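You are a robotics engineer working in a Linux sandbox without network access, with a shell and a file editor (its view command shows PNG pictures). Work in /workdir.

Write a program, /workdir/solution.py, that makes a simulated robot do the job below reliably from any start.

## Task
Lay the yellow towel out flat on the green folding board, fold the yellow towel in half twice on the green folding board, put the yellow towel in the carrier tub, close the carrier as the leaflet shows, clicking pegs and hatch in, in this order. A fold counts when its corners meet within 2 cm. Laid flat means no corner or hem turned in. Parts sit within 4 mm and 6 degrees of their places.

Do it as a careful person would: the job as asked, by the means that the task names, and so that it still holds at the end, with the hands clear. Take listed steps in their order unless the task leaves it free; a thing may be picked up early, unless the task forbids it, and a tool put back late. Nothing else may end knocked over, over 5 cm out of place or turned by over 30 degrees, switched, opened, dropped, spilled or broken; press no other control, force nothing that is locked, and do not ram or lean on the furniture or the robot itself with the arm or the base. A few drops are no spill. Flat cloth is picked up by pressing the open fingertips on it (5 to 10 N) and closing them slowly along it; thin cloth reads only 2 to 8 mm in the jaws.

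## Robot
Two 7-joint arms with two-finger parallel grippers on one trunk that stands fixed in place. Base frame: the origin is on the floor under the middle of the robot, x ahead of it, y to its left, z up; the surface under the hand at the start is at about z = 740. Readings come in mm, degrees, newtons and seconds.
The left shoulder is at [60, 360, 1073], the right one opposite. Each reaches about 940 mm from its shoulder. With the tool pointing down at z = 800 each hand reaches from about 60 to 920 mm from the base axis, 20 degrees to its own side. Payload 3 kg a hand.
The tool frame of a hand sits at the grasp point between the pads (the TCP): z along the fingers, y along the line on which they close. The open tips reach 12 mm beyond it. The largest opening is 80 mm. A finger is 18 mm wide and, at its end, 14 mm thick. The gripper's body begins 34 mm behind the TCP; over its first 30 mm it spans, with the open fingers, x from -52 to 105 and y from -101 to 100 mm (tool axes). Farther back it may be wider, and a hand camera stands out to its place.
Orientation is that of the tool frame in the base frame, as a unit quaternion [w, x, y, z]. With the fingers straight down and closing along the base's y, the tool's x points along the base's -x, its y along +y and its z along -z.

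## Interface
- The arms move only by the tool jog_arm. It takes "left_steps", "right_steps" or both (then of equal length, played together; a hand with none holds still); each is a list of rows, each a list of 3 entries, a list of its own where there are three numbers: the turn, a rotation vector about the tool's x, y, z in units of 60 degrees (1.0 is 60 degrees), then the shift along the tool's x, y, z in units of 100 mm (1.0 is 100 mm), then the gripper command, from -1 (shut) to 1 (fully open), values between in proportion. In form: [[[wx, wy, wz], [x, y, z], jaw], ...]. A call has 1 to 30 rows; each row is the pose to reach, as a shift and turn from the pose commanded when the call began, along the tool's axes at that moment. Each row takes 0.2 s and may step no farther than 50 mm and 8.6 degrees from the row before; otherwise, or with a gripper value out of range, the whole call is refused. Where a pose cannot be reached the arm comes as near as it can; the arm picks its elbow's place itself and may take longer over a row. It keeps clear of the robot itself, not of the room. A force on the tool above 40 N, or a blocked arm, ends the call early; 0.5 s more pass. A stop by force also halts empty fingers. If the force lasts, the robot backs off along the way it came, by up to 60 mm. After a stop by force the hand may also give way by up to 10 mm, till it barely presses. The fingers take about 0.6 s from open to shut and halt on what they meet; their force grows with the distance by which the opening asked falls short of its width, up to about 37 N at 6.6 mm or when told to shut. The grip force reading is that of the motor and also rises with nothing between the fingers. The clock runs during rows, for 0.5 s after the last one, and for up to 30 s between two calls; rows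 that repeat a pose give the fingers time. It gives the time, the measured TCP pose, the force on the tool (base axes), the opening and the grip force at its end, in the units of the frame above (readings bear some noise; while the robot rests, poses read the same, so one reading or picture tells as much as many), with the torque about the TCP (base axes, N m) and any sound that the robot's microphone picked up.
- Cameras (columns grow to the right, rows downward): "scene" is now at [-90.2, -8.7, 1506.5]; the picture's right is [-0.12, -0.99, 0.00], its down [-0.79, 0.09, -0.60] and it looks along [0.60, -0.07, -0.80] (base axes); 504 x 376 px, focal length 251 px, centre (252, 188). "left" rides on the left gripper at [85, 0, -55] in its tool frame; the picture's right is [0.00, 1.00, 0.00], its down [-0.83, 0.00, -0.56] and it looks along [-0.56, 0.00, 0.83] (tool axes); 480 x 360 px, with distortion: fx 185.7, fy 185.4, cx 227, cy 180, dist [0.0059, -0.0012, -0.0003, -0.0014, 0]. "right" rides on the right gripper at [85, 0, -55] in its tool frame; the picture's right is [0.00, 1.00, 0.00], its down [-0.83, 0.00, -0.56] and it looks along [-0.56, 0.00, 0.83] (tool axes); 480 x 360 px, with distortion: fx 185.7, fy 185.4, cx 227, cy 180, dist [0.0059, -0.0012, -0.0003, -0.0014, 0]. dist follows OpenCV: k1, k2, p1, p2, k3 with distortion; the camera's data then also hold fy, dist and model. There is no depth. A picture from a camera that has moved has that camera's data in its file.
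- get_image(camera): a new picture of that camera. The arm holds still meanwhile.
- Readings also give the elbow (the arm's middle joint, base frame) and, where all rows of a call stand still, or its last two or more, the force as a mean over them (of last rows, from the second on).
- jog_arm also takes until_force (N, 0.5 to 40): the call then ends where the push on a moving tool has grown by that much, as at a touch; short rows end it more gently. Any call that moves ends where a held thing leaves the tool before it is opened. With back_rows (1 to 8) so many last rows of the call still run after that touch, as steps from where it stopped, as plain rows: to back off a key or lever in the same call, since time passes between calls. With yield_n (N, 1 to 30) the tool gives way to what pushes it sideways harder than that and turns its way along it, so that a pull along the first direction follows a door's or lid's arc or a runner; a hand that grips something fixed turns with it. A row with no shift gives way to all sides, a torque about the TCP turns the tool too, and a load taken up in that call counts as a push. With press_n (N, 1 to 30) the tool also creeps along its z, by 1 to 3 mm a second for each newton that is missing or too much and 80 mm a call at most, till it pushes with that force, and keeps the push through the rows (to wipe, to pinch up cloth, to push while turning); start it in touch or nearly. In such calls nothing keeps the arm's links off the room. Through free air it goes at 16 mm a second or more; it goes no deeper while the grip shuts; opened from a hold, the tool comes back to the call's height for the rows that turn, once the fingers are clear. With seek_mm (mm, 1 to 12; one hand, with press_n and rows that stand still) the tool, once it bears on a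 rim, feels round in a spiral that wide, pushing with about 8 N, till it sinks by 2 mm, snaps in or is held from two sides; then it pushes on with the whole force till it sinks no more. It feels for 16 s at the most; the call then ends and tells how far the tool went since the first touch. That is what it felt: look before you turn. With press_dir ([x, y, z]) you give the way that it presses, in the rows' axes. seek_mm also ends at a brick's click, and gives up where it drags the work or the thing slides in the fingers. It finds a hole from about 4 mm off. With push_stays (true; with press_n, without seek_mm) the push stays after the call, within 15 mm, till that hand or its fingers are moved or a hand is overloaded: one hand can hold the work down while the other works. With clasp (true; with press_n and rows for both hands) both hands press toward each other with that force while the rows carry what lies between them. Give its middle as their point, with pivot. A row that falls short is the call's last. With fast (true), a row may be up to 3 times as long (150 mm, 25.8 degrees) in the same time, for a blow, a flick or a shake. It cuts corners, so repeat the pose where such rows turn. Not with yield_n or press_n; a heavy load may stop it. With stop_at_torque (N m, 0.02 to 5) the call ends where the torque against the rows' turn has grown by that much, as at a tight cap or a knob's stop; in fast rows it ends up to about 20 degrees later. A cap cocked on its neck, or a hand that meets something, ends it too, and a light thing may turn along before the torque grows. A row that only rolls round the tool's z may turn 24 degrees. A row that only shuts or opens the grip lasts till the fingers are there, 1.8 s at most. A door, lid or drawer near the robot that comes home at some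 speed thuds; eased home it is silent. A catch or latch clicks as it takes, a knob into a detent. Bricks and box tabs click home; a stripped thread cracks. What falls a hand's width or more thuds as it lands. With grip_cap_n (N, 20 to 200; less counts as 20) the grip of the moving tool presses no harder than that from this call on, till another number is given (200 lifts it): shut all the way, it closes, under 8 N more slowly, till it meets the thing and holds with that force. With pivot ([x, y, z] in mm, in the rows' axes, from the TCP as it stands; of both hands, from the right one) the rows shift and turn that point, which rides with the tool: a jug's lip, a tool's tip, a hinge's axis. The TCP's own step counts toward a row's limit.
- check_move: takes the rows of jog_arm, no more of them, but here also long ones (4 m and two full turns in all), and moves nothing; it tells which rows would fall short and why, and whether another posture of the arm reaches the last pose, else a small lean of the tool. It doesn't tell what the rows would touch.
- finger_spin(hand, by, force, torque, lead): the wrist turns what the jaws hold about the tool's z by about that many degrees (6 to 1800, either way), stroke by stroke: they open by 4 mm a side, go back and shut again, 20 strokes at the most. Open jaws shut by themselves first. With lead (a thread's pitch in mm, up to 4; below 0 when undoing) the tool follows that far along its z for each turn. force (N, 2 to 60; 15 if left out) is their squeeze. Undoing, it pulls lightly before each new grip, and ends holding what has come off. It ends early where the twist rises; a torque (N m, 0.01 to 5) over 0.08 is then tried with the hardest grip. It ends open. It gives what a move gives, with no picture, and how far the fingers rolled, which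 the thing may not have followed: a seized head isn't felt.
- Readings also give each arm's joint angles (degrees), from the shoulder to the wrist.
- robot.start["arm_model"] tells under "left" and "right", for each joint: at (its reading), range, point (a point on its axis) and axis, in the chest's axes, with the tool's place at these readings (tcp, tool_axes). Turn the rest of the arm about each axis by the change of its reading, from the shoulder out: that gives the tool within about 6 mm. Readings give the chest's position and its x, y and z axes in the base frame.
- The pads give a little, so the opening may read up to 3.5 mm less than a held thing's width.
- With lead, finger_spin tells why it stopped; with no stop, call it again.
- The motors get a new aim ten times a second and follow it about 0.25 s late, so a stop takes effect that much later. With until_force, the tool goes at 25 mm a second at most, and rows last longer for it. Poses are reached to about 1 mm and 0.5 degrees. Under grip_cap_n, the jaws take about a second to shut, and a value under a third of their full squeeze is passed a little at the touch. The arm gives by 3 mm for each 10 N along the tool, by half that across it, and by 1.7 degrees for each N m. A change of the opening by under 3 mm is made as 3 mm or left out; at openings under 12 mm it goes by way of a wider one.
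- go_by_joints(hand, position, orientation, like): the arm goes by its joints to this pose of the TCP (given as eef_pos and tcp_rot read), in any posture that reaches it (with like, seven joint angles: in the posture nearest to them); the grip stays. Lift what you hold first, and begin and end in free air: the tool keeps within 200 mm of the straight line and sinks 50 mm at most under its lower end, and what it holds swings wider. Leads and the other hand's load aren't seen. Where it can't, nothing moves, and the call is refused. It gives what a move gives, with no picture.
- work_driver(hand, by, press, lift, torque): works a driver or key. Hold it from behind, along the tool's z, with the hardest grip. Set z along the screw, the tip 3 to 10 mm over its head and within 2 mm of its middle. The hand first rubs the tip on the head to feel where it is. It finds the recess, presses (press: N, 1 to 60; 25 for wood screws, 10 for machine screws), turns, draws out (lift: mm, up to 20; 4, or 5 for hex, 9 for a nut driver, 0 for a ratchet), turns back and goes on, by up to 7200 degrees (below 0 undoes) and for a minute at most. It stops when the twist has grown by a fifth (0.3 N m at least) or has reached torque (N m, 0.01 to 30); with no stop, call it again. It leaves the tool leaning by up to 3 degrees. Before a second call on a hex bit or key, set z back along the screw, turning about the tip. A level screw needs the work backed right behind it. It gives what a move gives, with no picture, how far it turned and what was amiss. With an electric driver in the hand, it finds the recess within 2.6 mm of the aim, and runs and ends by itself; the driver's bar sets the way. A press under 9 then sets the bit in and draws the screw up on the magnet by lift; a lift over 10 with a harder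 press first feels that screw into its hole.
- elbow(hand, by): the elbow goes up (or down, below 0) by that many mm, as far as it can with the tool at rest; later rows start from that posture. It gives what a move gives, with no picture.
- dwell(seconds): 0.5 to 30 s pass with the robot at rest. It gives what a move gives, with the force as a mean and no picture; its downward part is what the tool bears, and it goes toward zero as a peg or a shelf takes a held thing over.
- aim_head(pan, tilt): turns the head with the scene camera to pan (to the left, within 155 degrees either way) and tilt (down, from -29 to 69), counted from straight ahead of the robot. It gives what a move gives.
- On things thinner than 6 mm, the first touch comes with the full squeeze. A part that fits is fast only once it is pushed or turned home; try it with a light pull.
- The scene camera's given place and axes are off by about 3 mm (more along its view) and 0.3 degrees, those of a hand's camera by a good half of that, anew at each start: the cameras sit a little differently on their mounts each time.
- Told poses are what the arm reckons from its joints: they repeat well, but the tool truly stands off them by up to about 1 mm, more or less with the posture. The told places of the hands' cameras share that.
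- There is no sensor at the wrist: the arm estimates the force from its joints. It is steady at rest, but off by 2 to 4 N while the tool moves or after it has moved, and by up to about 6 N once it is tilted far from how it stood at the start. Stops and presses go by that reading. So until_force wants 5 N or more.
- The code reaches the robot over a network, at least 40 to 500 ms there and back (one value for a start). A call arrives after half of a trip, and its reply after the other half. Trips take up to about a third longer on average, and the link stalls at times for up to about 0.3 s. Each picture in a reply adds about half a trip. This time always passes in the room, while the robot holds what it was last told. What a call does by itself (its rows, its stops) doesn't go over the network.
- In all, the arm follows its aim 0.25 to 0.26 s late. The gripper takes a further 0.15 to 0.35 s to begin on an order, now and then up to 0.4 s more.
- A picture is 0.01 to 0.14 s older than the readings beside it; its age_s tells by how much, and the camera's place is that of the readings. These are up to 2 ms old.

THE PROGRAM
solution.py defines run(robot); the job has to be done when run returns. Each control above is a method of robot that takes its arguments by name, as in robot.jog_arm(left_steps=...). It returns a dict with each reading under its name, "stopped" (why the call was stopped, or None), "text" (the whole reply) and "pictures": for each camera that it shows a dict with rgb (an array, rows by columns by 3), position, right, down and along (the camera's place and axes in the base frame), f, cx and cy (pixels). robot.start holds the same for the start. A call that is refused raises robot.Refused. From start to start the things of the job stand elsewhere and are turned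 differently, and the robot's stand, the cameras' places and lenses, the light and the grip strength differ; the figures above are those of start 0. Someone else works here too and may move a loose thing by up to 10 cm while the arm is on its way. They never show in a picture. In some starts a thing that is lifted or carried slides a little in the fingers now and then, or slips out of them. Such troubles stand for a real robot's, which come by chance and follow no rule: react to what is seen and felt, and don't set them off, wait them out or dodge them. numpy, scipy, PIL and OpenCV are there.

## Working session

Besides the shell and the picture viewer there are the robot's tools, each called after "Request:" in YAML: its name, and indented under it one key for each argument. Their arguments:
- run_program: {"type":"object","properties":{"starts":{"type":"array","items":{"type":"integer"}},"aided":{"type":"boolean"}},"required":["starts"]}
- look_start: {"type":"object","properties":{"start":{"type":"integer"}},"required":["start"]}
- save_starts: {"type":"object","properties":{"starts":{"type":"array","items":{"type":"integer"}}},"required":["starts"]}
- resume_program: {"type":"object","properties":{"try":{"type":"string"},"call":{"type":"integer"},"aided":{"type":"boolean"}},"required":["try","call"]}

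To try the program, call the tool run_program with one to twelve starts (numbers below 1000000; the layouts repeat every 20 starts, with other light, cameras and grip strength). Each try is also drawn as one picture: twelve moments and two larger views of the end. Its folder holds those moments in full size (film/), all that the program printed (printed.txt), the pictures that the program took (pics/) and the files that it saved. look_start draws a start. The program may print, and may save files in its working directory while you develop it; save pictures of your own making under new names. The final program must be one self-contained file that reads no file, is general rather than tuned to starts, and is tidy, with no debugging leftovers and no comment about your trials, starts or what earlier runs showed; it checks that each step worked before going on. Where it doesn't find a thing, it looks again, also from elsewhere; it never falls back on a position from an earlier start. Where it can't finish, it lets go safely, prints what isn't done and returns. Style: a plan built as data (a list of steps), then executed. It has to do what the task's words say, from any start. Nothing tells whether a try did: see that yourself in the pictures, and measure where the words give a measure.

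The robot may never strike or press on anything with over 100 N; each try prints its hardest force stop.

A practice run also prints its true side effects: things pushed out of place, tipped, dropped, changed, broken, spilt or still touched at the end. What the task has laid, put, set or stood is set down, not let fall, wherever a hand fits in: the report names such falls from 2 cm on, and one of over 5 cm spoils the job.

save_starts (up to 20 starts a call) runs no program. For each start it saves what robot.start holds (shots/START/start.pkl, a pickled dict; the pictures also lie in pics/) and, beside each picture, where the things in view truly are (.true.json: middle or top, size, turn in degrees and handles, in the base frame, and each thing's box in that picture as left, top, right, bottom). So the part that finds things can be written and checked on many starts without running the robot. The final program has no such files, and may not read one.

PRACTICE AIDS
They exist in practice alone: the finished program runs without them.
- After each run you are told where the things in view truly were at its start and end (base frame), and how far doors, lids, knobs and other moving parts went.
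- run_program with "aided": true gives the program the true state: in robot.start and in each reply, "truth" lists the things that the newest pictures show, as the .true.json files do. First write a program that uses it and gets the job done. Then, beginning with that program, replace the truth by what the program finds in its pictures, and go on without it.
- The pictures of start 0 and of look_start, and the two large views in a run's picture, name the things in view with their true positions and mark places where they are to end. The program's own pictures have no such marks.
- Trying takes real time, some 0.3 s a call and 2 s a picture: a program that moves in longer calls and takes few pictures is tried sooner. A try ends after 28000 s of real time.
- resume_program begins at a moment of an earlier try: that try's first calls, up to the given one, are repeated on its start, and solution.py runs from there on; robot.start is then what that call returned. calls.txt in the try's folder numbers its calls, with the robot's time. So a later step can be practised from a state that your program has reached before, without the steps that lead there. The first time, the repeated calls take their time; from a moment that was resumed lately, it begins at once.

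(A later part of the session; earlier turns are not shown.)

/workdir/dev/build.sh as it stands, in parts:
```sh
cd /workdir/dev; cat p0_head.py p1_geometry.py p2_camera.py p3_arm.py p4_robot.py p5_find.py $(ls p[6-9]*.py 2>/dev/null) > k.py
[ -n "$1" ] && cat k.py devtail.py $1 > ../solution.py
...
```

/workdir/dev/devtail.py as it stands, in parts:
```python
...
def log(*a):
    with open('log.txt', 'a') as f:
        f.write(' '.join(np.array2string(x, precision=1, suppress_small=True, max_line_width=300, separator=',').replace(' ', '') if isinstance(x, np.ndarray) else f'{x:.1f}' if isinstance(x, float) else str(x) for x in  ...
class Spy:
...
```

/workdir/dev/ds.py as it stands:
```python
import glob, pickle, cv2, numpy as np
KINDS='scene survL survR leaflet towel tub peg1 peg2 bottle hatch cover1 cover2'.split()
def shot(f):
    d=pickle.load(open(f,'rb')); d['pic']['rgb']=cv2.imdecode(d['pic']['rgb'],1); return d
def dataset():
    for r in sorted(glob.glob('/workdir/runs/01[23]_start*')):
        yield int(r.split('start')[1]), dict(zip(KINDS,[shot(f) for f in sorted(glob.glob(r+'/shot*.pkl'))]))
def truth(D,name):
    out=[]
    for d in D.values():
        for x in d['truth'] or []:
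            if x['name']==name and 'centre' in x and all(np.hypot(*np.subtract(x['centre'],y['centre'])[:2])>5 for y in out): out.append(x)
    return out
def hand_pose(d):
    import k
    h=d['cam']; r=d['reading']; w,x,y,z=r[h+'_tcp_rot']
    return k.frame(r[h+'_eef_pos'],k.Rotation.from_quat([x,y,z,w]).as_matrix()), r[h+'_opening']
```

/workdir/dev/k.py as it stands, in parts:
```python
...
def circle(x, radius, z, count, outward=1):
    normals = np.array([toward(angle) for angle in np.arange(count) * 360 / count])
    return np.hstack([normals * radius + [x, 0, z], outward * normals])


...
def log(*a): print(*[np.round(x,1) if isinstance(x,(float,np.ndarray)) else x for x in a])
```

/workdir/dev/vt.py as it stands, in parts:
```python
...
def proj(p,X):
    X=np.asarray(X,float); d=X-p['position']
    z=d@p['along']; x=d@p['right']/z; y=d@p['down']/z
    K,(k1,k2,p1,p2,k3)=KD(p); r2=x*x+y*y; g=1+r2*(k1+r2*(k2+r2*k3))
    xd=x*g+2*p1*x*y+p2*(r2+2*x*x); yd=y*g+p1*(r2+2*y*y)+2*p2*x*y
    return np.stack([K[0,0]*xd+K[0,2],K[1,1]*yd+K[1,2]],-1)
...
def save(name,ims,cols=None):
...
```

```bash
cd /workdir; cat > dev/lg.sh <<'EOF'
#!/bin/bash
# lg.sh RUN [pattern]: the non-motion lines of the logs
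for d in /workdir/runs/$1*; do echo "== $(basename $d)"; grep -v -e '^#' $d/log.txt | grep -v -e "${2:-^THING}" | cut -c1-${3:-220}; done
EOF
chmod +x dev/lg.sh; dev/lg.sh 014
```

```text
== 014_start0
SHAPE [[317.9,171.2],
[297.8,-129.8],
[566.7,-131.3],
[563.1,172.]] len [301.6,268.9,303.3,245.2] lack [76.1,21.8,1.1,0.4] hid 9.1 area 70.1
TRUE nl,nr,fr,fl [[404,37,764],
[322,-129,759],
[580,-128,759],
[565,176,759]] gap1 212.7 258.0 gap2 390.0 top 794.0 open 0.8
SHAPE [[319.6,170.],
[295.1,-130.5],
[566.4,-131.2],
[564.6,171.4]] len [301.4,271.3,302.6,245.1] lack [75.6,23.4,1.1,1.] hid 1.5 area 70.8
TRUE nl,nr,fr,fl [[404,37,764],
[322,-129,759],
[580,-128,759],
[565,176,759]] gap1 212.7 258.0 gap2 390.0 top 794.0 open 0.8
PULL 1 0.5 59.6
CHOOSE left 0 0.0
SHAPE [[297.7,169.5],
[321.9,-186.8],
[565.7,-185.2],
[566.5,171.3]] len [357.2,243.8,356.5,268.7] lack [90.8,0.4,15.,7.4] hid 11.6 area 82.7
TRUE nl,nr,fr,fl [[406,36,764],
[323,-184,759],
[573,-155,759],
[565,176,759]] gap1 211.9 251.7 gap2 433.8 top 780.0 open 0.9
SHAPE [[295.9,167.8],
[322.5,-187.4],
[567.5,-184.1],
[565.7,171.5]] len [356.2,245.,355.6,269.9] lack [90.4,0.6,15.9,0.9] hid 1.4 area 83.2
TRUE nl,nr,fr,fl [[406,36,764],
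[323,-184,759],
[573,-155,759],
[565,176,759]] gap1 211.9 251.7 gap2 433.8 top 780.0 open 0.9
PULL 0 0.8 16.0
CHOOSE left 0 0.0
SHAPE [[290.5,169.7],
[311.5,-187.],
[562.4,-178.8],
[563.2,171.4]] len [357.3,251.1,350.3,272.7] lack [93.8,1.2,1.6,0.1] hid 11.6 area 84.0
TRUE nl,nr,fr,fl [[405,36,764],
[315,-185,759],
[574,-175,759],
[565,174,759]] gap1 211.3 259.2 gap2 437.5 top 780.0 open 0.9
SHAPE [[290.1,169.],
[311.1,-186.7],
[563.3,-180.6],
[564.,170.8]] len [356.3,252.2,351.4,273.9] lack [94.7,1.5,1.5,0.7] hid 9.1 area 84.2
TRUE nl,nr,fr,fl [[405,36,764],
[315,-185,759],
[574,-175,759],
[565,174,759]] gap1 211.3 259.2 gap2 437.5 top 780.0 open 0.9
SHAPE [[289.8,168.7],
[311.,-187.9],
[565.3,-179.4],
[562.9,170.6]] len [357.2,254.5,350.,273.1] lack [95.,1.5,0.,0.] hid 0.0 area 84.3
TRUE nl,nr,fr,fl [[405,36,764],
[315,-185,759],
[574,-175,759],
[565,174,759]] gap1 211.3 259.2 gap2 437.5 top 780.0 open 0.9
FLAP 0 [421.8,19.8,759.7]
CHOOSE right 0 0.0
SHAPE [[288.1,170.7],
[310.5,-185.5],
[557.5,-178.7],
[566.2,171.2]] len [357.,247.2,350.,278.1] lack [96.1,1.4,2.1,11.4] hid 12.3 area 83.0
TRUE nl,nr,fr,fl [[404,37,764],
[315,-185,759],
[574,-175,759],
[565,174,759]] gap1 211.4 259.2 gap2 437.5 top 780.0 open 0.9
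SHAPE [[289.5,169.5],
[310.7,-186.4],
[562.3,-178.1],
[562.9,171.4]] len [356.6,251.7,349.5,273.4] lack [95.1,1.5,1.2,3.2] hid 9.0 area 83.7
TRUE nl,nr,fr,fl [[404,37,764],
[315,-185,759],
[574,-175,759],
[565,174,759]] gap1 211.4 259.2 gap2 437.5 top 780.0 open 0.9
SHAPE [[288.6,169.3],
[310.2,-185.4],
[560.4,-179.],
[563.6,171.6]] len [355.4,250.3,350.6,275.] lack [95.8,1.2,1.4,0.5] hid 1.3 area 83.9
TRUE nl,nr,fr,fl [[404,37,764],
[315,-185,759],
[574,-175,759],
[565,174,759]] gap1 211.4 259.2 gap2 437.5 top 780.0 open 0.9
FLAP 0 [419.8,18.5,759.7]
CHOOSE right 0 0.0
SHAPE [[288.6,170.4],
[311.4,-185.5],
[563.9,-178.2],
[562.9,171.2]] len [356.7,252.6,349.4,274.3] lack [95.6,0.9,10.8,9.2] hid 13.0 area 82.8
TRUE nl,nr,fr,fl [[405,37,764],
[315,-184,759],
[574,-175,759],
[566,174,759]] gap1 211.4 259.2 gap2 437.2 top 780.0 open 0.9
SHAPE [[291.,170.5],
[310.4,-185.3],
[561.9,-178.1],
[564.2,171.1]] len [356.3,251.6,349.2,273.2] lack [94.8,1.6,0.7,0.9] hid 8.2 area 83.8
TRUE nl,nr,fr,fl [[405,37,764],
[315,-184,759],
[574,-175,759],
[566,174,759]] gap1 211.4 259.2 gap2 437.2 top 780.0 open 0.9
SHAPE [[289.4,169.],
[310.6,-185.5],
[562.6,-179.2],
[563.,171.1]] len [355.2,252.,350.3,273.7] lack [95.4,1.2,1.2,0.5] hid 0.6 area 83.8
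TRUE nl,nr,fr,fl [[405,37,764],
[315,-184,759],
[574,-175,759],
[566,174,759]] gap1 211.4 259.2 gap2 437.2 top 780.0 open 0.9
FLAP 0 [423.7,19.9,759.7]
CHOOSE right 0 0.0
SHAPE [[290.5,170.],
[311.6,-184.6],
[563.7,-178.5],
[564.3,171.9]] len [355.3,252.2,350.4,273.8] lack [96.1,1.,10.6,10.5] hid 13.1 area 82.4
TRUE nl,nr,fr,fl [[408,35,764],
[315,-184,759],
[574,-175,759],
[566,175,759]] gap1 211.1 259.2 gap2 438.0 top 780.0 open 0.9
SHAPE [[289.6,170.5],
[312.,-185.],
[564.4,-178.],
[563.9,171.]] len [356.3,252.6,349.,274.2] lack [97.9,0.8,2.,0.5] hid 7.8 area 83.5
TRUE nl,nr,fr,fl [[408,35,764],
[315,-184,759],
[574,-175,759],
[566,175,759]] gap1 211.1 259.2 gap2 438.0 top 780.0 open 0.9
SHAPE [[290.,169.3],
[311.2,-185.3],
[563.2,-179.],
[563.7,171.4]] len [355.3,252.,350.4,273.6] lack [96.7,0.6,1.3,0.1] hid 0.0 area 83.5
TRUE nl,nr,fr,fl [[408,35,764],
[315,-184,759],
[574,-175,759],
[566,175,759]] gap1 211.1 259.2 gap2 438.0 top 780.0 open 0.9
FLAP 0 [420.8,16.3,759.7]
CHOOSE right 0 0.0
SHAPE [[290.6,169.8],
[311.4,-184.3],
[563.6,-178.2],
[564.4,171.5]] len [354.6,252.3,349.8,273.9] lack [99.5,0.7,9.5,8.6] hid 13.3 area 81.9
TRUE nl,nr,fr,fl [[415,30,764],
[315,-184,759],
[574,-174,759],
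[566,175,759]] gap1 209.3 259.2 gap2 438.0 top 782.0 open 0.9
SHAPE [[289.,170.7],
[311.6,-184.7],
[564.2,-177.5],
[563.4,171.4]] len [356.2,252.7,348.9,274.4] lack [101.3,0.4,0.5,0.5] hid 8.5 area 83.0
TRUE nl,nr,fr,fl [[415,30,764],
[315,-184,759],
[574,-174,759],
[566,175,759]] gap1 209.3 259.2 gap2 438.0 top 782.0 open 0.9
SHAPE [[289.6,169.5],
[311.1,-185.9],
[563.3,-177.2],
[563.5,171.7]] len [356.,252.4,348.9,274.] lack [100.6,1.9,0.9,0.1] hid 0.0 area 82.9
TRUE nl,nr,fr,fl [[415,30,764],
[315,-184,759],
[574,-174,759],
[566,175,759]] gap1 209.3 259.2 gap2 438.0 top 782.0 open 0.9
FLAP 0 [424.1,11.3,759.7]
CHOOSE right 0 0.0
SHAPE [[290.,168.8],
[312.3,-184.8],
[562.5,-177.8],
[565.,171.7]] len [354.3,250.3,349.5,274.9] lack [102.8,0.1,6.2,9.8] hid 12.7 area 81.6
TRUE nl,nr,fr,fl [[420,27,764],
[316,-184,759],
[575,-174,759],
[566,175,759]] gap1 207.9 259.2 gap2 437.5 top 783.0 open 0.9
SHAPE [[290.4,169.6],
[311.3,-185.7],
[565.8,-177.4],
[563.5,171.4]] len [356.,254.6,348.8,273.1] lack [103.8,1.6,0.8,0.] hid 7.5 area 82.6
TRUE nl,nr,fr,fl [[420,27,764],
[316,-184,759],
[575,-174,759],
[566,175,759]] gap1 207.9 259.2 gap2 437.5 top 783.0 open 0.9
SHAPE [[291.6,168.1],
[310.7,-185.5],
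[562.2,-178.5],
[564.7,170.9]] len [354.1,251.6,349.4,273.1] lack [102.5,1.4,0.6,1.1] hid 0.0 area 82.5
TRUE nl,nr,fr,fl [[420,27,764],
[316,-184,759],
[575,-174,759],
[566,175,759]] gap1 207.9 259.2 gap2 437.5 top 783.0 open 0.9
FLAP 0 [426.4,9.2,759.7]
CHOOSE right 0 0.0
SHAPE [[292.8,168.5],
[312.,-185.1],
[564.7,-178.],
[564.,171.4]] len [354.2,252.8,349.4,271.2] lack [104.5,1.5,9.3,8.8] hid 12.9 area 80.8
TRUE nl,nr,fr,fl [[423,25,764],
[316,-184,759],
[575,-174,759],
[566,175,759]] gap1 207.2 259.2 gap2 437.5 top 783.0 open 0.9
SHAPE [[292.6,170.8],
[311.6,-184.3],
[564.7,-177.3],
[564.3,171.1]] len [355.6,253.2,348.4,271.7] lack [106.8,1.4,1.,0.8] hid 7.2 area 81.8
TRUE nl,nr,fr,fl [[423,25,764],
[316,-184,759],
[575,-174,759],
[566,175,759]] gap1 207.2 259.2 gap2 437.5 top 783.0 open 0.9
SHAPE [[291.7,170.5],
[310.7,-185.],
[564.,-178.1],
[563.6,170.8]] len [356.,253.4,348.9,271.9] lack [107.4,1.9,0.6,0.5] hid 0.0 area 81.8
TRUE nl,nr,fr,fl [[423,25,764],
[316,-184,759],
[575,-174,759],
[566,175,759]] gap1 207.2 259.2 gap2 437.5 top 783.0 open 0.9
FLAP 0 [432.4,5.3,759.7]
CHOOSE right 0 0.0
Traceback (most recent call last):
  File "solution.py", line 1481, in run
    s = T.lay_flat()
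  File "solution.py", line 1128, in lay_flat
    raise Trouble('the towel does not come to lie flat')
<run_path>.Trouble: the towel does not come to lie flat

== 014_start1
SHAPE [[419.3,101.8],
[391.6,-200.6],
[659.1,-208.7],
[668.4,98.6]] len [303.7,267.6,307.4,249.1] lack [78.,22.,1.5,12.3] hid 9.8 area 71.2
TRUE nl,nr,fr,fl [[501,-34,764],
[415,-198,759],
[672,-204,759],
[666,101,759]] gap1 213.2 257.1 gap2 390.4 top 794.0 open 0.8
SHAPE [[422.2,100.7],
[388.6,-200.5],
[662.,-209.4],
[666.7,99.1]] len [303.,273.5,308.5,244.5] lack [76.,24.8,0.6,1.3] hid 5.3 area 71.8
TRUE nl,nr,fr,fl [[501,-34,764],
[415,-198,759],
[672,-204,759],
[666,101,759]] gap1 213.2 257.1 gap2 390.4 top 794.0 open 0.8
SHAPE [[421.6,101.1],
[388.1,-199.8],
[658.7,-208.6],
[665.9,97.4]] len [302.8,270.7,306.1,244.3] lack [76.9,24.5,0.1,1.1] hid 0.3 area 71.2
TRUE nl,nr,fr,fl [[501,-34,764],
[415,-198,759],
[672,-204,759],
[666,101,759]] gap1 213.2 257.1 gap2 390.4 top 794.0 open 0.8
PULL 1 0.5 58.2
CHOOSE left 0 0.3
SHAPE [[393.4,103.7],
[415.7,-251.3],
[657.2,-255.1],
[665.9,97.]] len [355.7,241.5,352.2,272.5] lack [95.5,0.1,15.3,10.8] hid 11.6 area 81.4
TRUE nl,nr,fr,fl [[502,-35,764],
[415,-248,759],
[664,-223,759],
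[666,100,759]] gap1 212.4 250.3 gap2 429.1 top 784.0 open 0.9
SHAPE [[393.9,101.9],
[415.4,-252.7],
[660.9,-252.8],
[664.2,97.1]] len [355.2,245.5,349.9,270.3] lack [93.7,0.5,14.8,0.6] hid 4.7 area 82.2
TRUE nl,nr,fr,fl [[502,-35,764],
[415,-248,759],
[664,-223,759],
[666,100,759]] gap1 212.4 250.3 gap2 429.1 top 784.0 open 0.9
SHAPE [[394.4,99.5],
[415.3,-252.4],
[660.6,-252.8],
[664.2,96.7]] len [352.5,245.2,349.5,269.8] lack [91.8,0.5,16.,0.4] hid 0.0 area 81.8
TRUE nl,nr,fr,fl [[502,-35,764],
[415,-248,759],
[664,-223,759],
[666,100,759]] gap1 212.4 250.3 gap2 429.1 top 784.0 open 0.9
PULL 0 0.8 15.8
CHOOSE left 0 0.0
SHAPE [[388.1,103.1],
[404.6,-251.8],
[655.3,-251.1],
[663.4,96.6]] len [355.3,250.7,347.8,275.4] lack [97.1,0.6,0.7,9.6] hid 12.4 area 82.7
TRUE nl,nr,fr,fl [[501,-35,764],
[406,-250,759],
[664,-248,759],
[666,99,759]] gap1 212.6 258.0 gap2 435.2 top 780.0 open 0.9
SHAPE [[391.,101.9],
[403.2,-251.2],
[659.8,-251.3],
[659.9,97.2]] len [353.4,256.6,348.5,269.] lack [95.2,1.5,0.9,0.4] hid 8.6 area 83.2
TRUE nl,nr,fr,fl [[501,-35,764],
[406,-250,759],
[664,-248,759],
[666,99,759]] gap1 212.6 258.0 gap2 435.2 top 780.0 open 0.9
SHAPE [[388.7,102.],
[403.9,-251.3],
[651.6,-251.4],
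[667.,97.]] len [353.6,247.7,348.7,278.4] lack [96.7,0.8,1.,2.8] hid 0.0 area 83.5
TRUE nl,nr,fr,fl [[501,-35,764],
[406,-250,759],
[664,-248,759],
[666,99,759]] gap1 212.6 258.0 gap2 435.2 top 780.0 open 0.9
FLAP 0 [517.7,-54.8,759.7]
CHOOSE right 0 0.0
SHAPE [[389.2,106.2],
[404.,-251.4],
[649.2,-251.9],
[668.2,95.8]] len [357.9,245.2,348.3,279.2] lack [86.3,0.8,1.1,19.4] hid 13.7 area 84.2
TRUE nl,nr,fr,fl [[486,-12,764],
[406,-250,759],
[664,-248,759],
[666,99,759]] gap1 211.5 258.0 gap2 435.2 top 790.0 open 0.9
SHAPE [[388.6,104.2],
[403.1,-252.7],
[658.7,-251.2],
[659.8,96.3]] len [357.2,255.6,347.5,271.3] lack [85.8,1.3,0.6,0.9] hid 8.6 area 85.4
TRUE nl,nr,fr,fl [[486,-12,764],
[406,-250,759],
[664,-248,759],
[666,99,759]] gap1 211.5 258.0 gap2 435.2 top 790.0 open 0.9
SHAPE [[388.5,103.5],
[403.9,-251.6],
[651.4,-251.7],
[666.7,96.1]] len [355.5,247.5,348.2,278.3] lack [86.7,0.6,0.9,2.4] hid 0.1 area 85.4
TRUE nl,nr,fr,fl [[486,-12,764],
[406,-250,759],
[664,-248,759],
[666,99,759]] gap1 211.5 258.0 gap2 435.2 top 790.0 open 0.9
FLAP 0 [520.6,-28.4,759.7]
CHOOSE right 0 0.0
    | stopped in row 7 (right hand): the held thing left the tool; the commanded pose is now the measured one
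SHAPE [[410.5,98.],
[401.7,-252.],
[649.7,-251.8],
[664.6,98.3]] len [350.1,248.,350.4,254.1] lack [1.7,3.7,0.6,14.8] hid 12.3 area 88.6
TRUE nl,nr,fr,fl [[411,98,760],
[406,-250,759],
[664,-248,759],
[666,99,759]] gap1 255.0 258.0 gap2 435.2 top 764.0 open 1.0
SHAPE [[410.9,98.],
[400.8,-251.6],
[653.1,-252.2],
[663.2,97.3]] len [349.7,252.4,349.7,252.4] lack [1.7,4.,1.1,0.6] hid 7.8 area 90.2
TRUE nl,nr,fr,fl [[411,98,760],
[406,-250,759],
[664,-248,759],
[666,99,759]] gap1 255.0 258.0 gap2 435.2 top 764.0 open 1.0
SHAPE [[409.9,97.2],
[401.5,-251.9],
[651.,-251.4],
[665.6,97.7]] len [349.1,249.6,349.3,255.7] lack [1.4,4.4,0.3,2.1] hid 0.0 area 90.1
TRUE nl,nr,fr,fl [[411,98,760],
[406,-250,759],
[664,-248,759],
[666,99,759]] gap1 255.0 258.0 gap2 435.2 top 764.0 open 1.0
== FOLD1
SHIFT 20
CHOOSE left 0 0.0
CHOOSE right 0 0.0
SHAPE [[463.9,145.],
[456.2,-211.7],
[578.7,-212.2],
[589.6,146.7]] len [356.8,122.4,359.,125.6] lack [1.8,0.2,1.5,0.3] hid 15.6 area 45.3
TRUE nl,nr,fr,fl [[467,144,766],
[478,-209,767],
[456,-209,764],
[475,147,759]] gap1 8.5 22.0 gap2 356.5 top 782.0 open 0.5
SHAPE [[462.2,143.4],
[456.4,-212.1],
[576.3,-212.],
[591.7,146.9]] len [355.5,120.,359.2,129.5] lack [2.3,0.1,0.9,0.7] hid 1.6 area 46.2
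TRUE nl,nr,fr,fl [[467,144,766],
[478,-209,767],
[456,-209,764],
[475,147,759]] gap1 8.5 22.0 gap2 356.5 top 782.0 open 0.5
== FOLD2
CHOOSE left 1 0.3
SHAPE [[454.7,166.7],
[465.1,-30.3],
[583.6,-30.3],
[594.,140.9]] len [197.3,118.5,171.5,141.7] lack [23.8,0.6,7.6,14.3] hid 11.1 area 23.4
TRUE nl,nr,fr,fl [[463,139,766],
[485,160,776],
[458,140,773],
[475,147,759]] gap1 14.4 33.6 gap2 33.6 top 800.0 open 0.3
SHAPE [[455.9,162.4],
[463.8,-29.6],
[583.5,-29.9],
[594.6,143.8]] len [192.2,119.7,174.1,139.9] lack [20.3,0.9,2.4,1.4] hid 0.0 area 23.7
TRUE nl,nr,fr,fl [[463,139,766],
[485,160,776],
[458,140,773],
[475,147,759]] gap1 14.4 33.6 gap2 33.6 top 800.0 open 0.3
== STOW
CHOOSE left 0 2.0
SHAPE [[467.1,351.1],
[455.1,215.8],
[603.,229.9],
[617.2,376.1]] len [135.9,148.5,146.9,152.2] lack [0.7,1.5,4.5,23.7] hid 5.6 area 20.6
TRUE nl,nr,fr,fl [[491,215,752],
[458,242,758],
[481,219,757],
[494,214,747]] gap1 3.2 32.5 gap2 45.6 top 791.0 open 0.2
SHAPE [[468.2,351.7],
[453.7,210.2],
[603.6,230.3],
[617.4,365.1]] len [142.2,151.2,135.5,149.8] lack [0.6,28.,2.5,5.5] hid 0.0 area 20.3
TRUE nl,nr,fr,fl [[491,215,752],
[458,242,758],
[481,219,757],
[494,214,747]] gap1 3.2 32.5 gap2 45.6 top 791.0 open 0.2
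== 014_start2
SHAPE [[448.4,241.3],
[440.5,-62.],
[701.1,-66.5],
[701.,239.2]] len [303.5,260.6,305.7,252.6] lack [83.1,12.6,0.2,3.9] hid 1.8 area 71.1
TRUE nl,nr,fr,fl [[539,103,764],
[456,-63,759],
[714,-64,759],
[702,240,759]] gap1 212.9 258.0 gap2 390.3 top 794.0 open 0.8
PULL 1 0.5 57.5
CHOOSE right 3 2.4
SHAPE [[431.,237.3],
[455.7,-111.6],
[698.5,-111.5],
[701.3,239.9]] len [349.8,242.8,351.4,270.3] lack [91.1,12.2,12.7,3.6] hid 10.5 area 81.0
TRUE nl,nr,fr,fl [[540,102,764],
[456,-114,759],
[712,-109,759],
[701,240,759]] gap1 212.0 256.0 gap2 430.5 top 780.0 open 0.9
SHAPE [[431.3,240.7],
[454.4,-99.7],
[701.7,-100.2],
[699.5,237.8]] len [341.2,247.3,338.,268.2] lack [93.4,0.6,1.4,23.] hid 4.8 area 80.5
TRUE nl,nr,fr,fl [[540,102,764],
[456,-114,759],
[712,-109,759],
[701,240,759]] gap1 212.0 256.0 gap2 430.5 top 780.0 open 0.9
SHAPE [[433.7,240.1],
[455.,-100.],
[699.6,-99.7],
[702.1,240.5]] len [340.8,244.6,340.1,268.4] lack [94.2,0.3,0.8,1.1] hid 0.0 area 80.9
TRUE nl,nr,fr,fl [[540,102,764],
[456,-114,759],
[712,-109,759],
[701,240,759]] gap1 212.0 256.0 gap2 430.5 top 780.0 open 0.9
PULL 3 0.5 20.9
CHOOSE left 1 0.0
SHAPE [[429.4,257.],
[456.9,-110.5],
[699.9,-100.9],
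[698.2,248.9]] len [368.5,243.2,349.8,268.9] lack [84.8,11.,1.8,30.1] hid 6.7 area 84.0
TRUE nl,nr,fr,fl [[546,166,764],
[460,-115,759],
[710,-108,759],
[701,248,759]] gap1 175.4 250.1 gap2 435.7 top 784.0 open 0.9
SHAPE [[428.8,258.],
[456.2,-109.9],
[697.7,-100.3],
[699.1,247.4]] len [368.8,241.7,347.7,270.6] lack [86.9,10.5,1.4,22.3] hid 4.7 area 84.3
TRUE nl,nr,fr,fl [[546,166,764],
[460,-115,759],
[710,-108,759],
[701,248,759]] gap1 175.4 250.1 gap2 435.7 top 784.0 open 0.9
SHAPE [[426.9,258.4],
[456.6,-110.8],
[699.,-99.8],
[698.5,247.]] len [370.4,242.7,346.8,271.8] lack [89.4,11.4,0.7,9.6] hid 2.5 area 84.7
TRUE nl,nr,fr,fl [[546,166,764],
[460,-115,759],
[710,-108,759],
[701,248,759]] gap1 175.4 250.1 gap2 435.7 top 784.0 open 0.9
PULL 0 0.8 18.3
CHOOSE right 1 0.1
SHAPE [[445.5,237.6],
[442.3,-107.5],
[692.4,-101.1],
[698.9,259.7]] len [345.2,250.2,360.8,254.4] lack [0.7,8.3,0.8,37.1] hid 6.5 area 87.9
TRUE nl,nr,fr,fl [[446,237,762],
[449,-115,759],
[708,-107,759],
[700,247,759]] gap1 254.2 259.1 gap2 440.5 top 764.0 open 1.0
SHAPE [[445.4,237.2],
[442.,-107.4],
[692.6,-101.2],
[699.4,261.3]] len [344.6,250.7,362.5,255.1] lack [1.4,8.2,1.1,30.] hid 4.7 area 88.8
TRUE nl,nr,fr,fl [[446,237,762],
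[449,-115,759],
[708,-107,759],
[700,247,759]] gap1 254.2 259.1 gap2 440.5 top 764.0 open 1.0
SHAPE [[445.8,236.7],
[441.7,-108.1],
[692.,-100.2],
[699.5,260.3]] len [344.8,250.5,360.5,254.8] lack [1.7,8.6,0.5,21.4] hid 2.5 area 89.1
TRUE nl,nr,fr,fl [[446,237,762],
[449,-115,759],
[708,-107,759],
[700,247,759]] gap1 254.2 259.1 gap2 440.5 top 764.0 open 1.0
PULL 1 0.2 16.2
CHOOSE right 3 2.1
SHAPE [[444.3,234.3],
[443.3,-117.1],
[690.5,-102.7],
[697.9,260.2]] len [351.4,247.7,363.,255.] lack [0.8,17.3,2.3,37.] hid 6.0 area 87.9
TRUE nl,nr,fr,fl [[444,233,762],
[452,-124,758],
[709,-107,759],
[699,245,759]] gap1 255.3 257.6 gap2 444.0 top 763.0 open 1.0
SHAPE [[444.7,234.3],
[443.5,-117.],
[690.7,-102.7],
[698.3,260.1]] len [351.3,247.6,362.9,254.8] lack [0.9,17.1,2.4,29.4] hid 4.6 area 88.6
TRUE nl,nr,fr,fl [[444,233,762],
[452,-124,758],
[709,-107,759],
[699,245,759]] gap1 255.3 257.6 gap2 444.0 top 763.0 open 1.0
SHAPE [[444.2,233.6],
[442.2,-117.4],
[689.9,-101.5],
[698.4,261.1]] len [351.,248.3,362.7,255.6] lack [1.5,17.9,1.4,22.5] hid 2.7 area 88.8
TRUE nl,nr,fr,fl [[444,233,762],
[452,-124,758],
[709,-107,759],
[699,245,759]] gap1 255.3 257.6 gap2 444.0 top 763.0 open 1.0
FLAP 1 [466.8,-81.8,759.7]
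CHOOSE right 0 0.7
SHAPE [[441.7,212.1],
[443.,-127.2],
[674.6,-120.2],
[685.9,245.2]] len [339.3,231.7,365.6,246.5] lack [0.6,15.,11.5,27.8] hid 3.8 area 81.6
TRUE nl,nr,fr,fl [[429,209,761],
[442,-139,745],
[692,-124,758],
[684,225,759]] gap1 255.5 250.4 gap2 437.1 top 763.0 open 1.0
SHAPE [[442.8,212.1],
[442.3,-130.],
[674.8,-120.2],
[684.9,243.6]] len [342.1,232.7,363.9,244.1] lack [0.,16.7,12.5,25.4] hid 3.2 area 81.5
TRUE nl,nr,fr,fl [[429,209,761],
[442,-139,745],
[692,-124,758],
[684,225,759]] gap1 255.5 250.4 gap2 437.1 top 763.0 open 1.0
SHAPE [[442.7,211.7],
[442.9,-129.4],
[675.8,-119.],
[685.1,246.]] len [341.,233.1,365.1,244.8] lack [0.5,16.1,13.,23.2] hid 2.1 area 81.5
TRUE nl,nr,fr,fl [[429,209,761],
[442,-139,745],
[692,-124,758],
[684,225,759]] gap1 255.5 250.4 gap2 437.1 top 763.0 open 1.0
PULL 2 0.4 27.9
CHOOSE left 0 0.0
SHAPE [[442.7,212.7],
[442.7,-119.9],
[707.1,-124.4],
[681.3,244.1]] len [332.6,264.4,369.5,240.6] lack [0.5,20.3,23.9,32.4] hid 6.9 area 83.8
TRUE nl,nr,fr,fl [[429,209,761],
[454,-132,744],
[707,-129,757],
[685,224,759]] gap1 256.4 253.0 gap2 437.6 top 769.0 open 1.0
SHAPE [[443.3,232.1],
[443.4,-119.9],
[707.1,-124.4],
[682.8,221.7]] len [351.9,263.7,346.9,239.7] lack [19.5,20.,24.8,10.4] hid 3.1 area 84.4
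TRUE nl,nr,fr,fl [[429,209,761],
[454,-132,744],
[707,-129,757],
[685,224,759]] gap1 256.4 253.0 gap2 437.6 top 769.0 open 1.0
SHAPE [[442.,230.1],
[444.7,-118.2],
[705.8,-125.4],
[684.9,223.5]] len [348.3,261.3,349.4,243.] lack [18.2,18.6,26.,1.2] hid 0.0 area 84.9
TRUE nl,nr,fr,fl [[429,209,761],
[454,-132,744],
[707,-129,757],
[685,224,759]] gap1 256.4 253.0 gap2 437.6 top 769.0 open 1.0
PULL 2 0.8 18.0
CHOOSE left 0 0.0
SHAPE [[443.7,211.6],
[443.2,-118.3],
[699.5,-125.4],
[703.2,240.7]] len [329.9,256.4,366.2,261.2] lack [0.6,18.7,19.9,42.4] hid 6.1 area 85.6
TRUE nl,nr,fr,fl [[440,210,761],
[455,-132,745],
[707,-129,757],
[699,224,759]] gap1 259.4 252.0 gap2 431.6 top 763.0 open 1.0
SHAPE [[443.6,211.8],
[443.2,-118.2],
[699.5,-125.3],
[703.1,238.7]] len [330.1,256.4,364.,260.9] lack [0.6,18.7,20.3,30.6] hid 3.9 area 86.2
TRUE nl,nr,fr,fl [[440,210,761],
[455,-132,745],
[707,-129,757],
[699,224,759]] gap1 259.4 252.0 gap2 431.6 top 763.0 open 1.0
SHAPE [[444.,214.3],
[444.5,-119.3],
[699.3,-123.4],
[701.8,226.]] len [333.6,254.8,349.4,258.1] lack [1.4,20.3,21.,3.3] hid 0.0 area 86.6
TRUE nl,nr,fr,fl [[440,210,761],
[455,-132,745],
[707,-129,757],
[699,224,759]] gap1 259.4 252.0 gap2 431.6 top 763.0 open 1.0
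PULL 3 0.7 27.4
CHOOSE right 0 0.0
SHAPE [[442.9,233.9],
[444.7,-114.3],
[700.4,-124.1],
[695.2,250.6]] len [348.2,255.9,374.8,252.9] lack [0.9,15.,20.9,36.8] hid 6.5 area 87.8
TRUE nl,nr,fr,fl [[441,232,762],
[455,-125,756],
[707,-128,758],
[700,229,759]] gap1 259.0 252.0 gap2 447.6 top 763.0 open 1.0
SHAPE [[441.7,232.3],
[445.5,-115.],
[699.6,-123.4],
[695.6,252.8]] len [347.3,254.2,376.2,254.6] lack [1.4,15.6,20.7,31.9] hid 3.7 area 88.7
TRUE nl,nr,fr,fl [[441,232,762],
[455,-125,756],
[707,-128,758],
[700,229,759]] gap1 259.0 252.0 gap2 447.6 top 763.0 open 1.0
SHAPE [[442.5,233.3],
[446.,-115.6],
[696.5,-121.8],
[699.2,251.6]] len [349.,250.5,373.5,257.4] lack [0.2,15.9,17.9,20.7] hid 0.0 area 89.1
TRUE nl,nr,fr,fl [[441,232,762],
[455,-125,756],
[707,-128,758],
[700,229,759]] gap1 259.0 252.0 gap2 447.6 top 763.0 open 1.0
FLAP 1 [469.8,-83.8,759.7]
CHOOSE right 0 1.1
Traceback (most recent call last):
  File "solution.py", line 1481, in run
    s = T.lay_flat()
  File "solution.py", line 1128, in lay_flat
    raise Trouble('the towel does not come to lie flat')
<run_path>.Trouble: the towel does not come to lie flat

== 014_start3
SHAPE [[370.8,75.6],
[344.7,-228.6],
[614.,-230.4],
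[616.1,76.1]] len [305.3,269.3,306.5,245.3] lack [78.,25.3,19.8,23.9] hid 12.2 area 69.2
TRUE nl,nr,fr,fl [[454,-63,764],
[372,-229,759],
[630,-228,758],
[615,76,759]] gap1 212.7 258.0 gap2 390.0 top 794.0 open 0.8
SHAPE [[371.,72.2],
[344.4,-229.9],
[613.3,-230.1],
[616.1,76.4]] len [303.3,268.9,306.4,245.2] lack [75.7,24.9,2.2,1.7] hid 3.0 area 70.8
TRUE nl,nr,fr,fl [[454,-63,764],
[372,-229,759],
[630,-228,758],
[615,76,759]] gap1 212.7 258.0 gap2 390.0 top 794.0 open 0.8
SHAPE [[369.5,71.9],
[345.8,-229.5],
[613.5,-229.5],
[616.1,76.2]] len [302.4,267.6,305.7,246.6] lack [76.6,23.9,2.7,2.2] hid 0.0 area 70.8
TRUE nl,nr,fr,fl [[454,-63,764],
[372,-229,759],
[630,-228,758],
[615,76,759]] gap1 212.7 258.0 gap2 390.0 top 794.0 open 0.8
PULL 1 0.5 58.6
CHOOSE left 0 0.0
SHAPE [[342.3,73.8],
[372.1,-285.7],
[609.6,-282.6],
[617.4,75.]] len [360.7,237.5,357.7,275.1] lack [94.7,0.8,5.4,7.5] hid 10.2 area 83.1
TRUE nl,nr,fr,fl [[455,-64,764],
[374,-283,759],
[628,-272,757],
[615,75,759]] gap1 211.9 254.2 gap2 431.6 top 780.0 open 0.9
SHAPE [[341.9,73.4],
[372.6,-285.7],
[610.1,-282.],
[617.,75.3]] len [360.4,237.5,357.4,275.1] lack [94.6,1.,5.2,27.1] hid 5.4 area 82.2
TRUE nl,nr,fr,fl [[455,-64,764],
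[374,-283,759],
[628,-272,757],
[615,75,759]] gap1 211.9 254.2 gap2 431.6 top 780.0 open 0.9
SHAPE [[341.2,74.1],
[374.1,-284.],
[614.1,-280.9],
[615.6,75.3]] len [359.6,239.9,356.1,274.4] lack [96.4,0.2,6.3,1.5] hid 0.5 area 83.1
TRUE nl,nr,fr,fl [[455,-64,764],
[374,-283,759],
[628,-272,757],
[615,75,759]] gap1 211.9 254.2 gap2 431.6 top 780.0 open 0.9
PULL 0 0.8 21.1
CHOOSE left 0 0.0
SHAPE [[324.3,81.7],
[358.4,-285.1],
[609.5,-279.3],
[607.6,70.9]] len [368.4,251.2,350.2,283.5] lack [109.9,0.4,0.4,26.4] hid 6.7 area 83.4
TRUE nl,nr,fr,fl [[451,-64,764],
[362,-284,759],
[621,-276,759],
[615,71,759]] gap1 212.4 259.1 gap2 435.9 top 780.0 open 0.9
SHAPE [[325.9,82.9],
[358.1,-285.6],
[609.,-279.1],
[609.1,70.4]] len [369.8,251.,349.5,283.4] lack [110.9,1.4,0.4,29.7] hid 6.0 area 83.4
TRUE nl,nr,fr,fl [[451,-64,764],
[362,-284,759],
[621,-276,759],
[615,71,759]] gap1 212.4 259.1 gap2 435.9 top 780.0 open 0.9
SHAPE [[324.1,78.3],
[359.1,-285.7],
[599.8,-279.5],
[615.1,70.6]] len [365.7,240.8,350.4,291.1] lack [108.8,0.6,0.4,11.6] hid 3.4 area 84.0
TRUE nl,nr,fr,fl [[451,-64,764],
[362,-284,759],
[621,-276,759],
[615,71,759]] gap1 212.4 259.1 gap2 435.9 top 780.0 open 0.9
Traceback (most recent call last):
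  File "solution.py", line 1481, in run
    s = T.lay_flat()
  File "solution.py", line 1109, in lay_flat
    shape = self.look(1)
  File "solution.py", line 1033, in look
    raise Trouble('the towel cannot be seen whole')
<run_path>.Trouble: the towel cannot be seen whole
```

```bash
cd /workdir; sed -i "s/separator=',').replace(' ', '')/separator=',').replace(' ', '').replace('\\\\n', '')/" dev/devtail.py; grep -n "replace" dev/devtail.py | cut -c1-250; cat > dev/sv.py <<'EOF'
#!/usr/bin/env python3
"""sv.py cols scale run:shot ... -> v/a.png; hand pictures flipped"""
import sys, glob; sys.path.insert(0,'/workdir/dev')
import cv2, numpy as np, ds, vt
ims=[]
for a in sys.argv[3:]:
    r,ns=a.split(':')
    d=glob.glob(f'/workdir/runs/{r}')[0]; fs=sorted(glob.glob(d+'/shot*.pkl'))
    for n in ns.split(','):
        f=fs[int(n[1:])] if n[0]=='i' else f'{d}/shot{int(n):03d}.pkl'
        s=ds.shot(f); im=s['pic']['rgb']
        if s['cam']!='scene': im=im[::-1,::-1]
        im=cv2.resize(np.ascontiguousarray(im),None,fx=float(sys.argv[2]),fy=float(sys.argv[2]),interpolation=cv2.INTER_CUBIC)
        cv2.putText(im,f[-7:-4],(4,16),0,0.55,(255,0,0),2); ims.append(im)
vt.save('a',ims,int(sys.argv[1]))
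EOF
ls runs/014_start0/shot* | xargs -n1 basename | tr '\n' ' '; echo;  ls runs/014_start1/shot* | xargs -n1 basename | tr '\n' ' '; python3 dev/sv.py 3 1.2 014_start0:i4,i6,i9 014_start1:i-7,i-5,i-3
```

```text
7:        f.write(' '.join(np.array2string(x, precision=1, suppress_small=True, max_line_width=300, separator=',').replace(' ', '').replace('\n', '') if isinstance(x, np.ndarray) else f'{x:.1f}' if isinstance(x, float) else str(x) for x in a) + '\n')
shot003.pkl shot005.pkl shot008.pkl shot010.pkl shot012.pkl shot022.pkl shot024.pkl shot033.pkl shot035.pkl shot037.pkl shot051.pkl shot053.pkl shot055.pkl shot068.pkl shot070.pkl shot072.pkl shot085.pkl shot087.pkl shot089.pkl shot102.pkl shot104.pkl shot106.pkl shot119.pkl shot121.pkl shot123.pkl shot136.pkl shot138.pkl shot140.pkl 
shot003.pkl shot005.pkl shot008.pkl shot010.pkl shot012.pkl shot014.pkl shot025.pkl shot027.pkl shot029.pkl shot040.pkl shot042.pkl shot044.pkl shot056.pkl shot058.pkl shot060.pkl shot073.pkl shot075.pkl shot077.pkl shot096.pkl shot098.pkl shot113.pkl shot116.pkl shot119.pkl shot136.pkl shot139.pkl 
```

View /workdir/v/a.png

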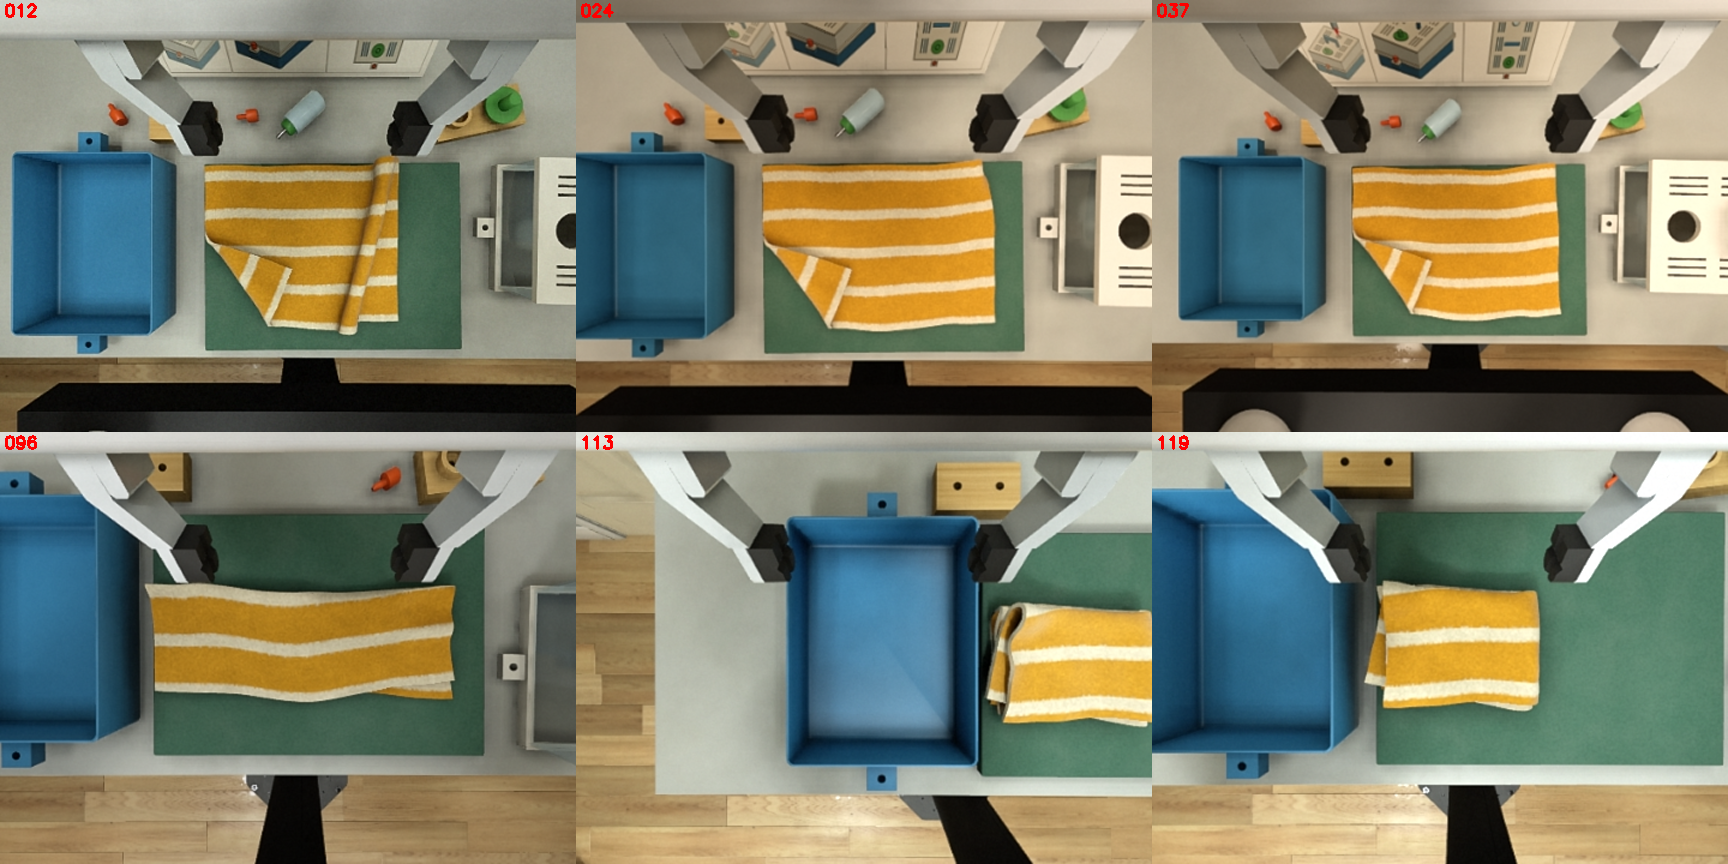

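```bash
cd /workdir; cat > dev/t13.py <<'EOF'
import sys; sys.path.insert(0,'/workdir/dev')
import ds, vt, numpy as np, cv2, glob
def view(f,c,z,w,h,res):
    s=ds.shot(f); p={k:(np.array(v,float) if isinstance(v,(list,tuple)) else v) for k,v in s['pic'].items()}
    im=vt.top(p,c,z,w,h,res,0).copy()
    t=[x for x in s['truth'] if x['name']=='yellow towel' and 'own_corners' in x]
    for C in t[0]['own_corners'] if t else []:
        q=vt.onz(p,vt.proj(p,np.array(C,float)),z)
        cv2.circle(im,(int((c[1]-q[1]+w)/res),int((c[0]-q[0]+h)/res)),3,(255,0,0),-1)
    return im
if __name__=='__main__':
    R='/workdir/runs/014_start'
    f2=sorted(glob.glob(R+'2/shot*.pkl'))
    vt.save('a',[view(R+'1/shot096.pkl',(520,-33),765,200,100,0.45),view(R+'1/shot116.pkl',(520,60),775,200,100,0.45),view(f2[6],(580,65),760,200,150,0.5),view(R+'0/shot035.pkl',(440,0),760,200,150,0.5)],2)
EOF
python3 dev/t13.py
```

```text
(no output)
```

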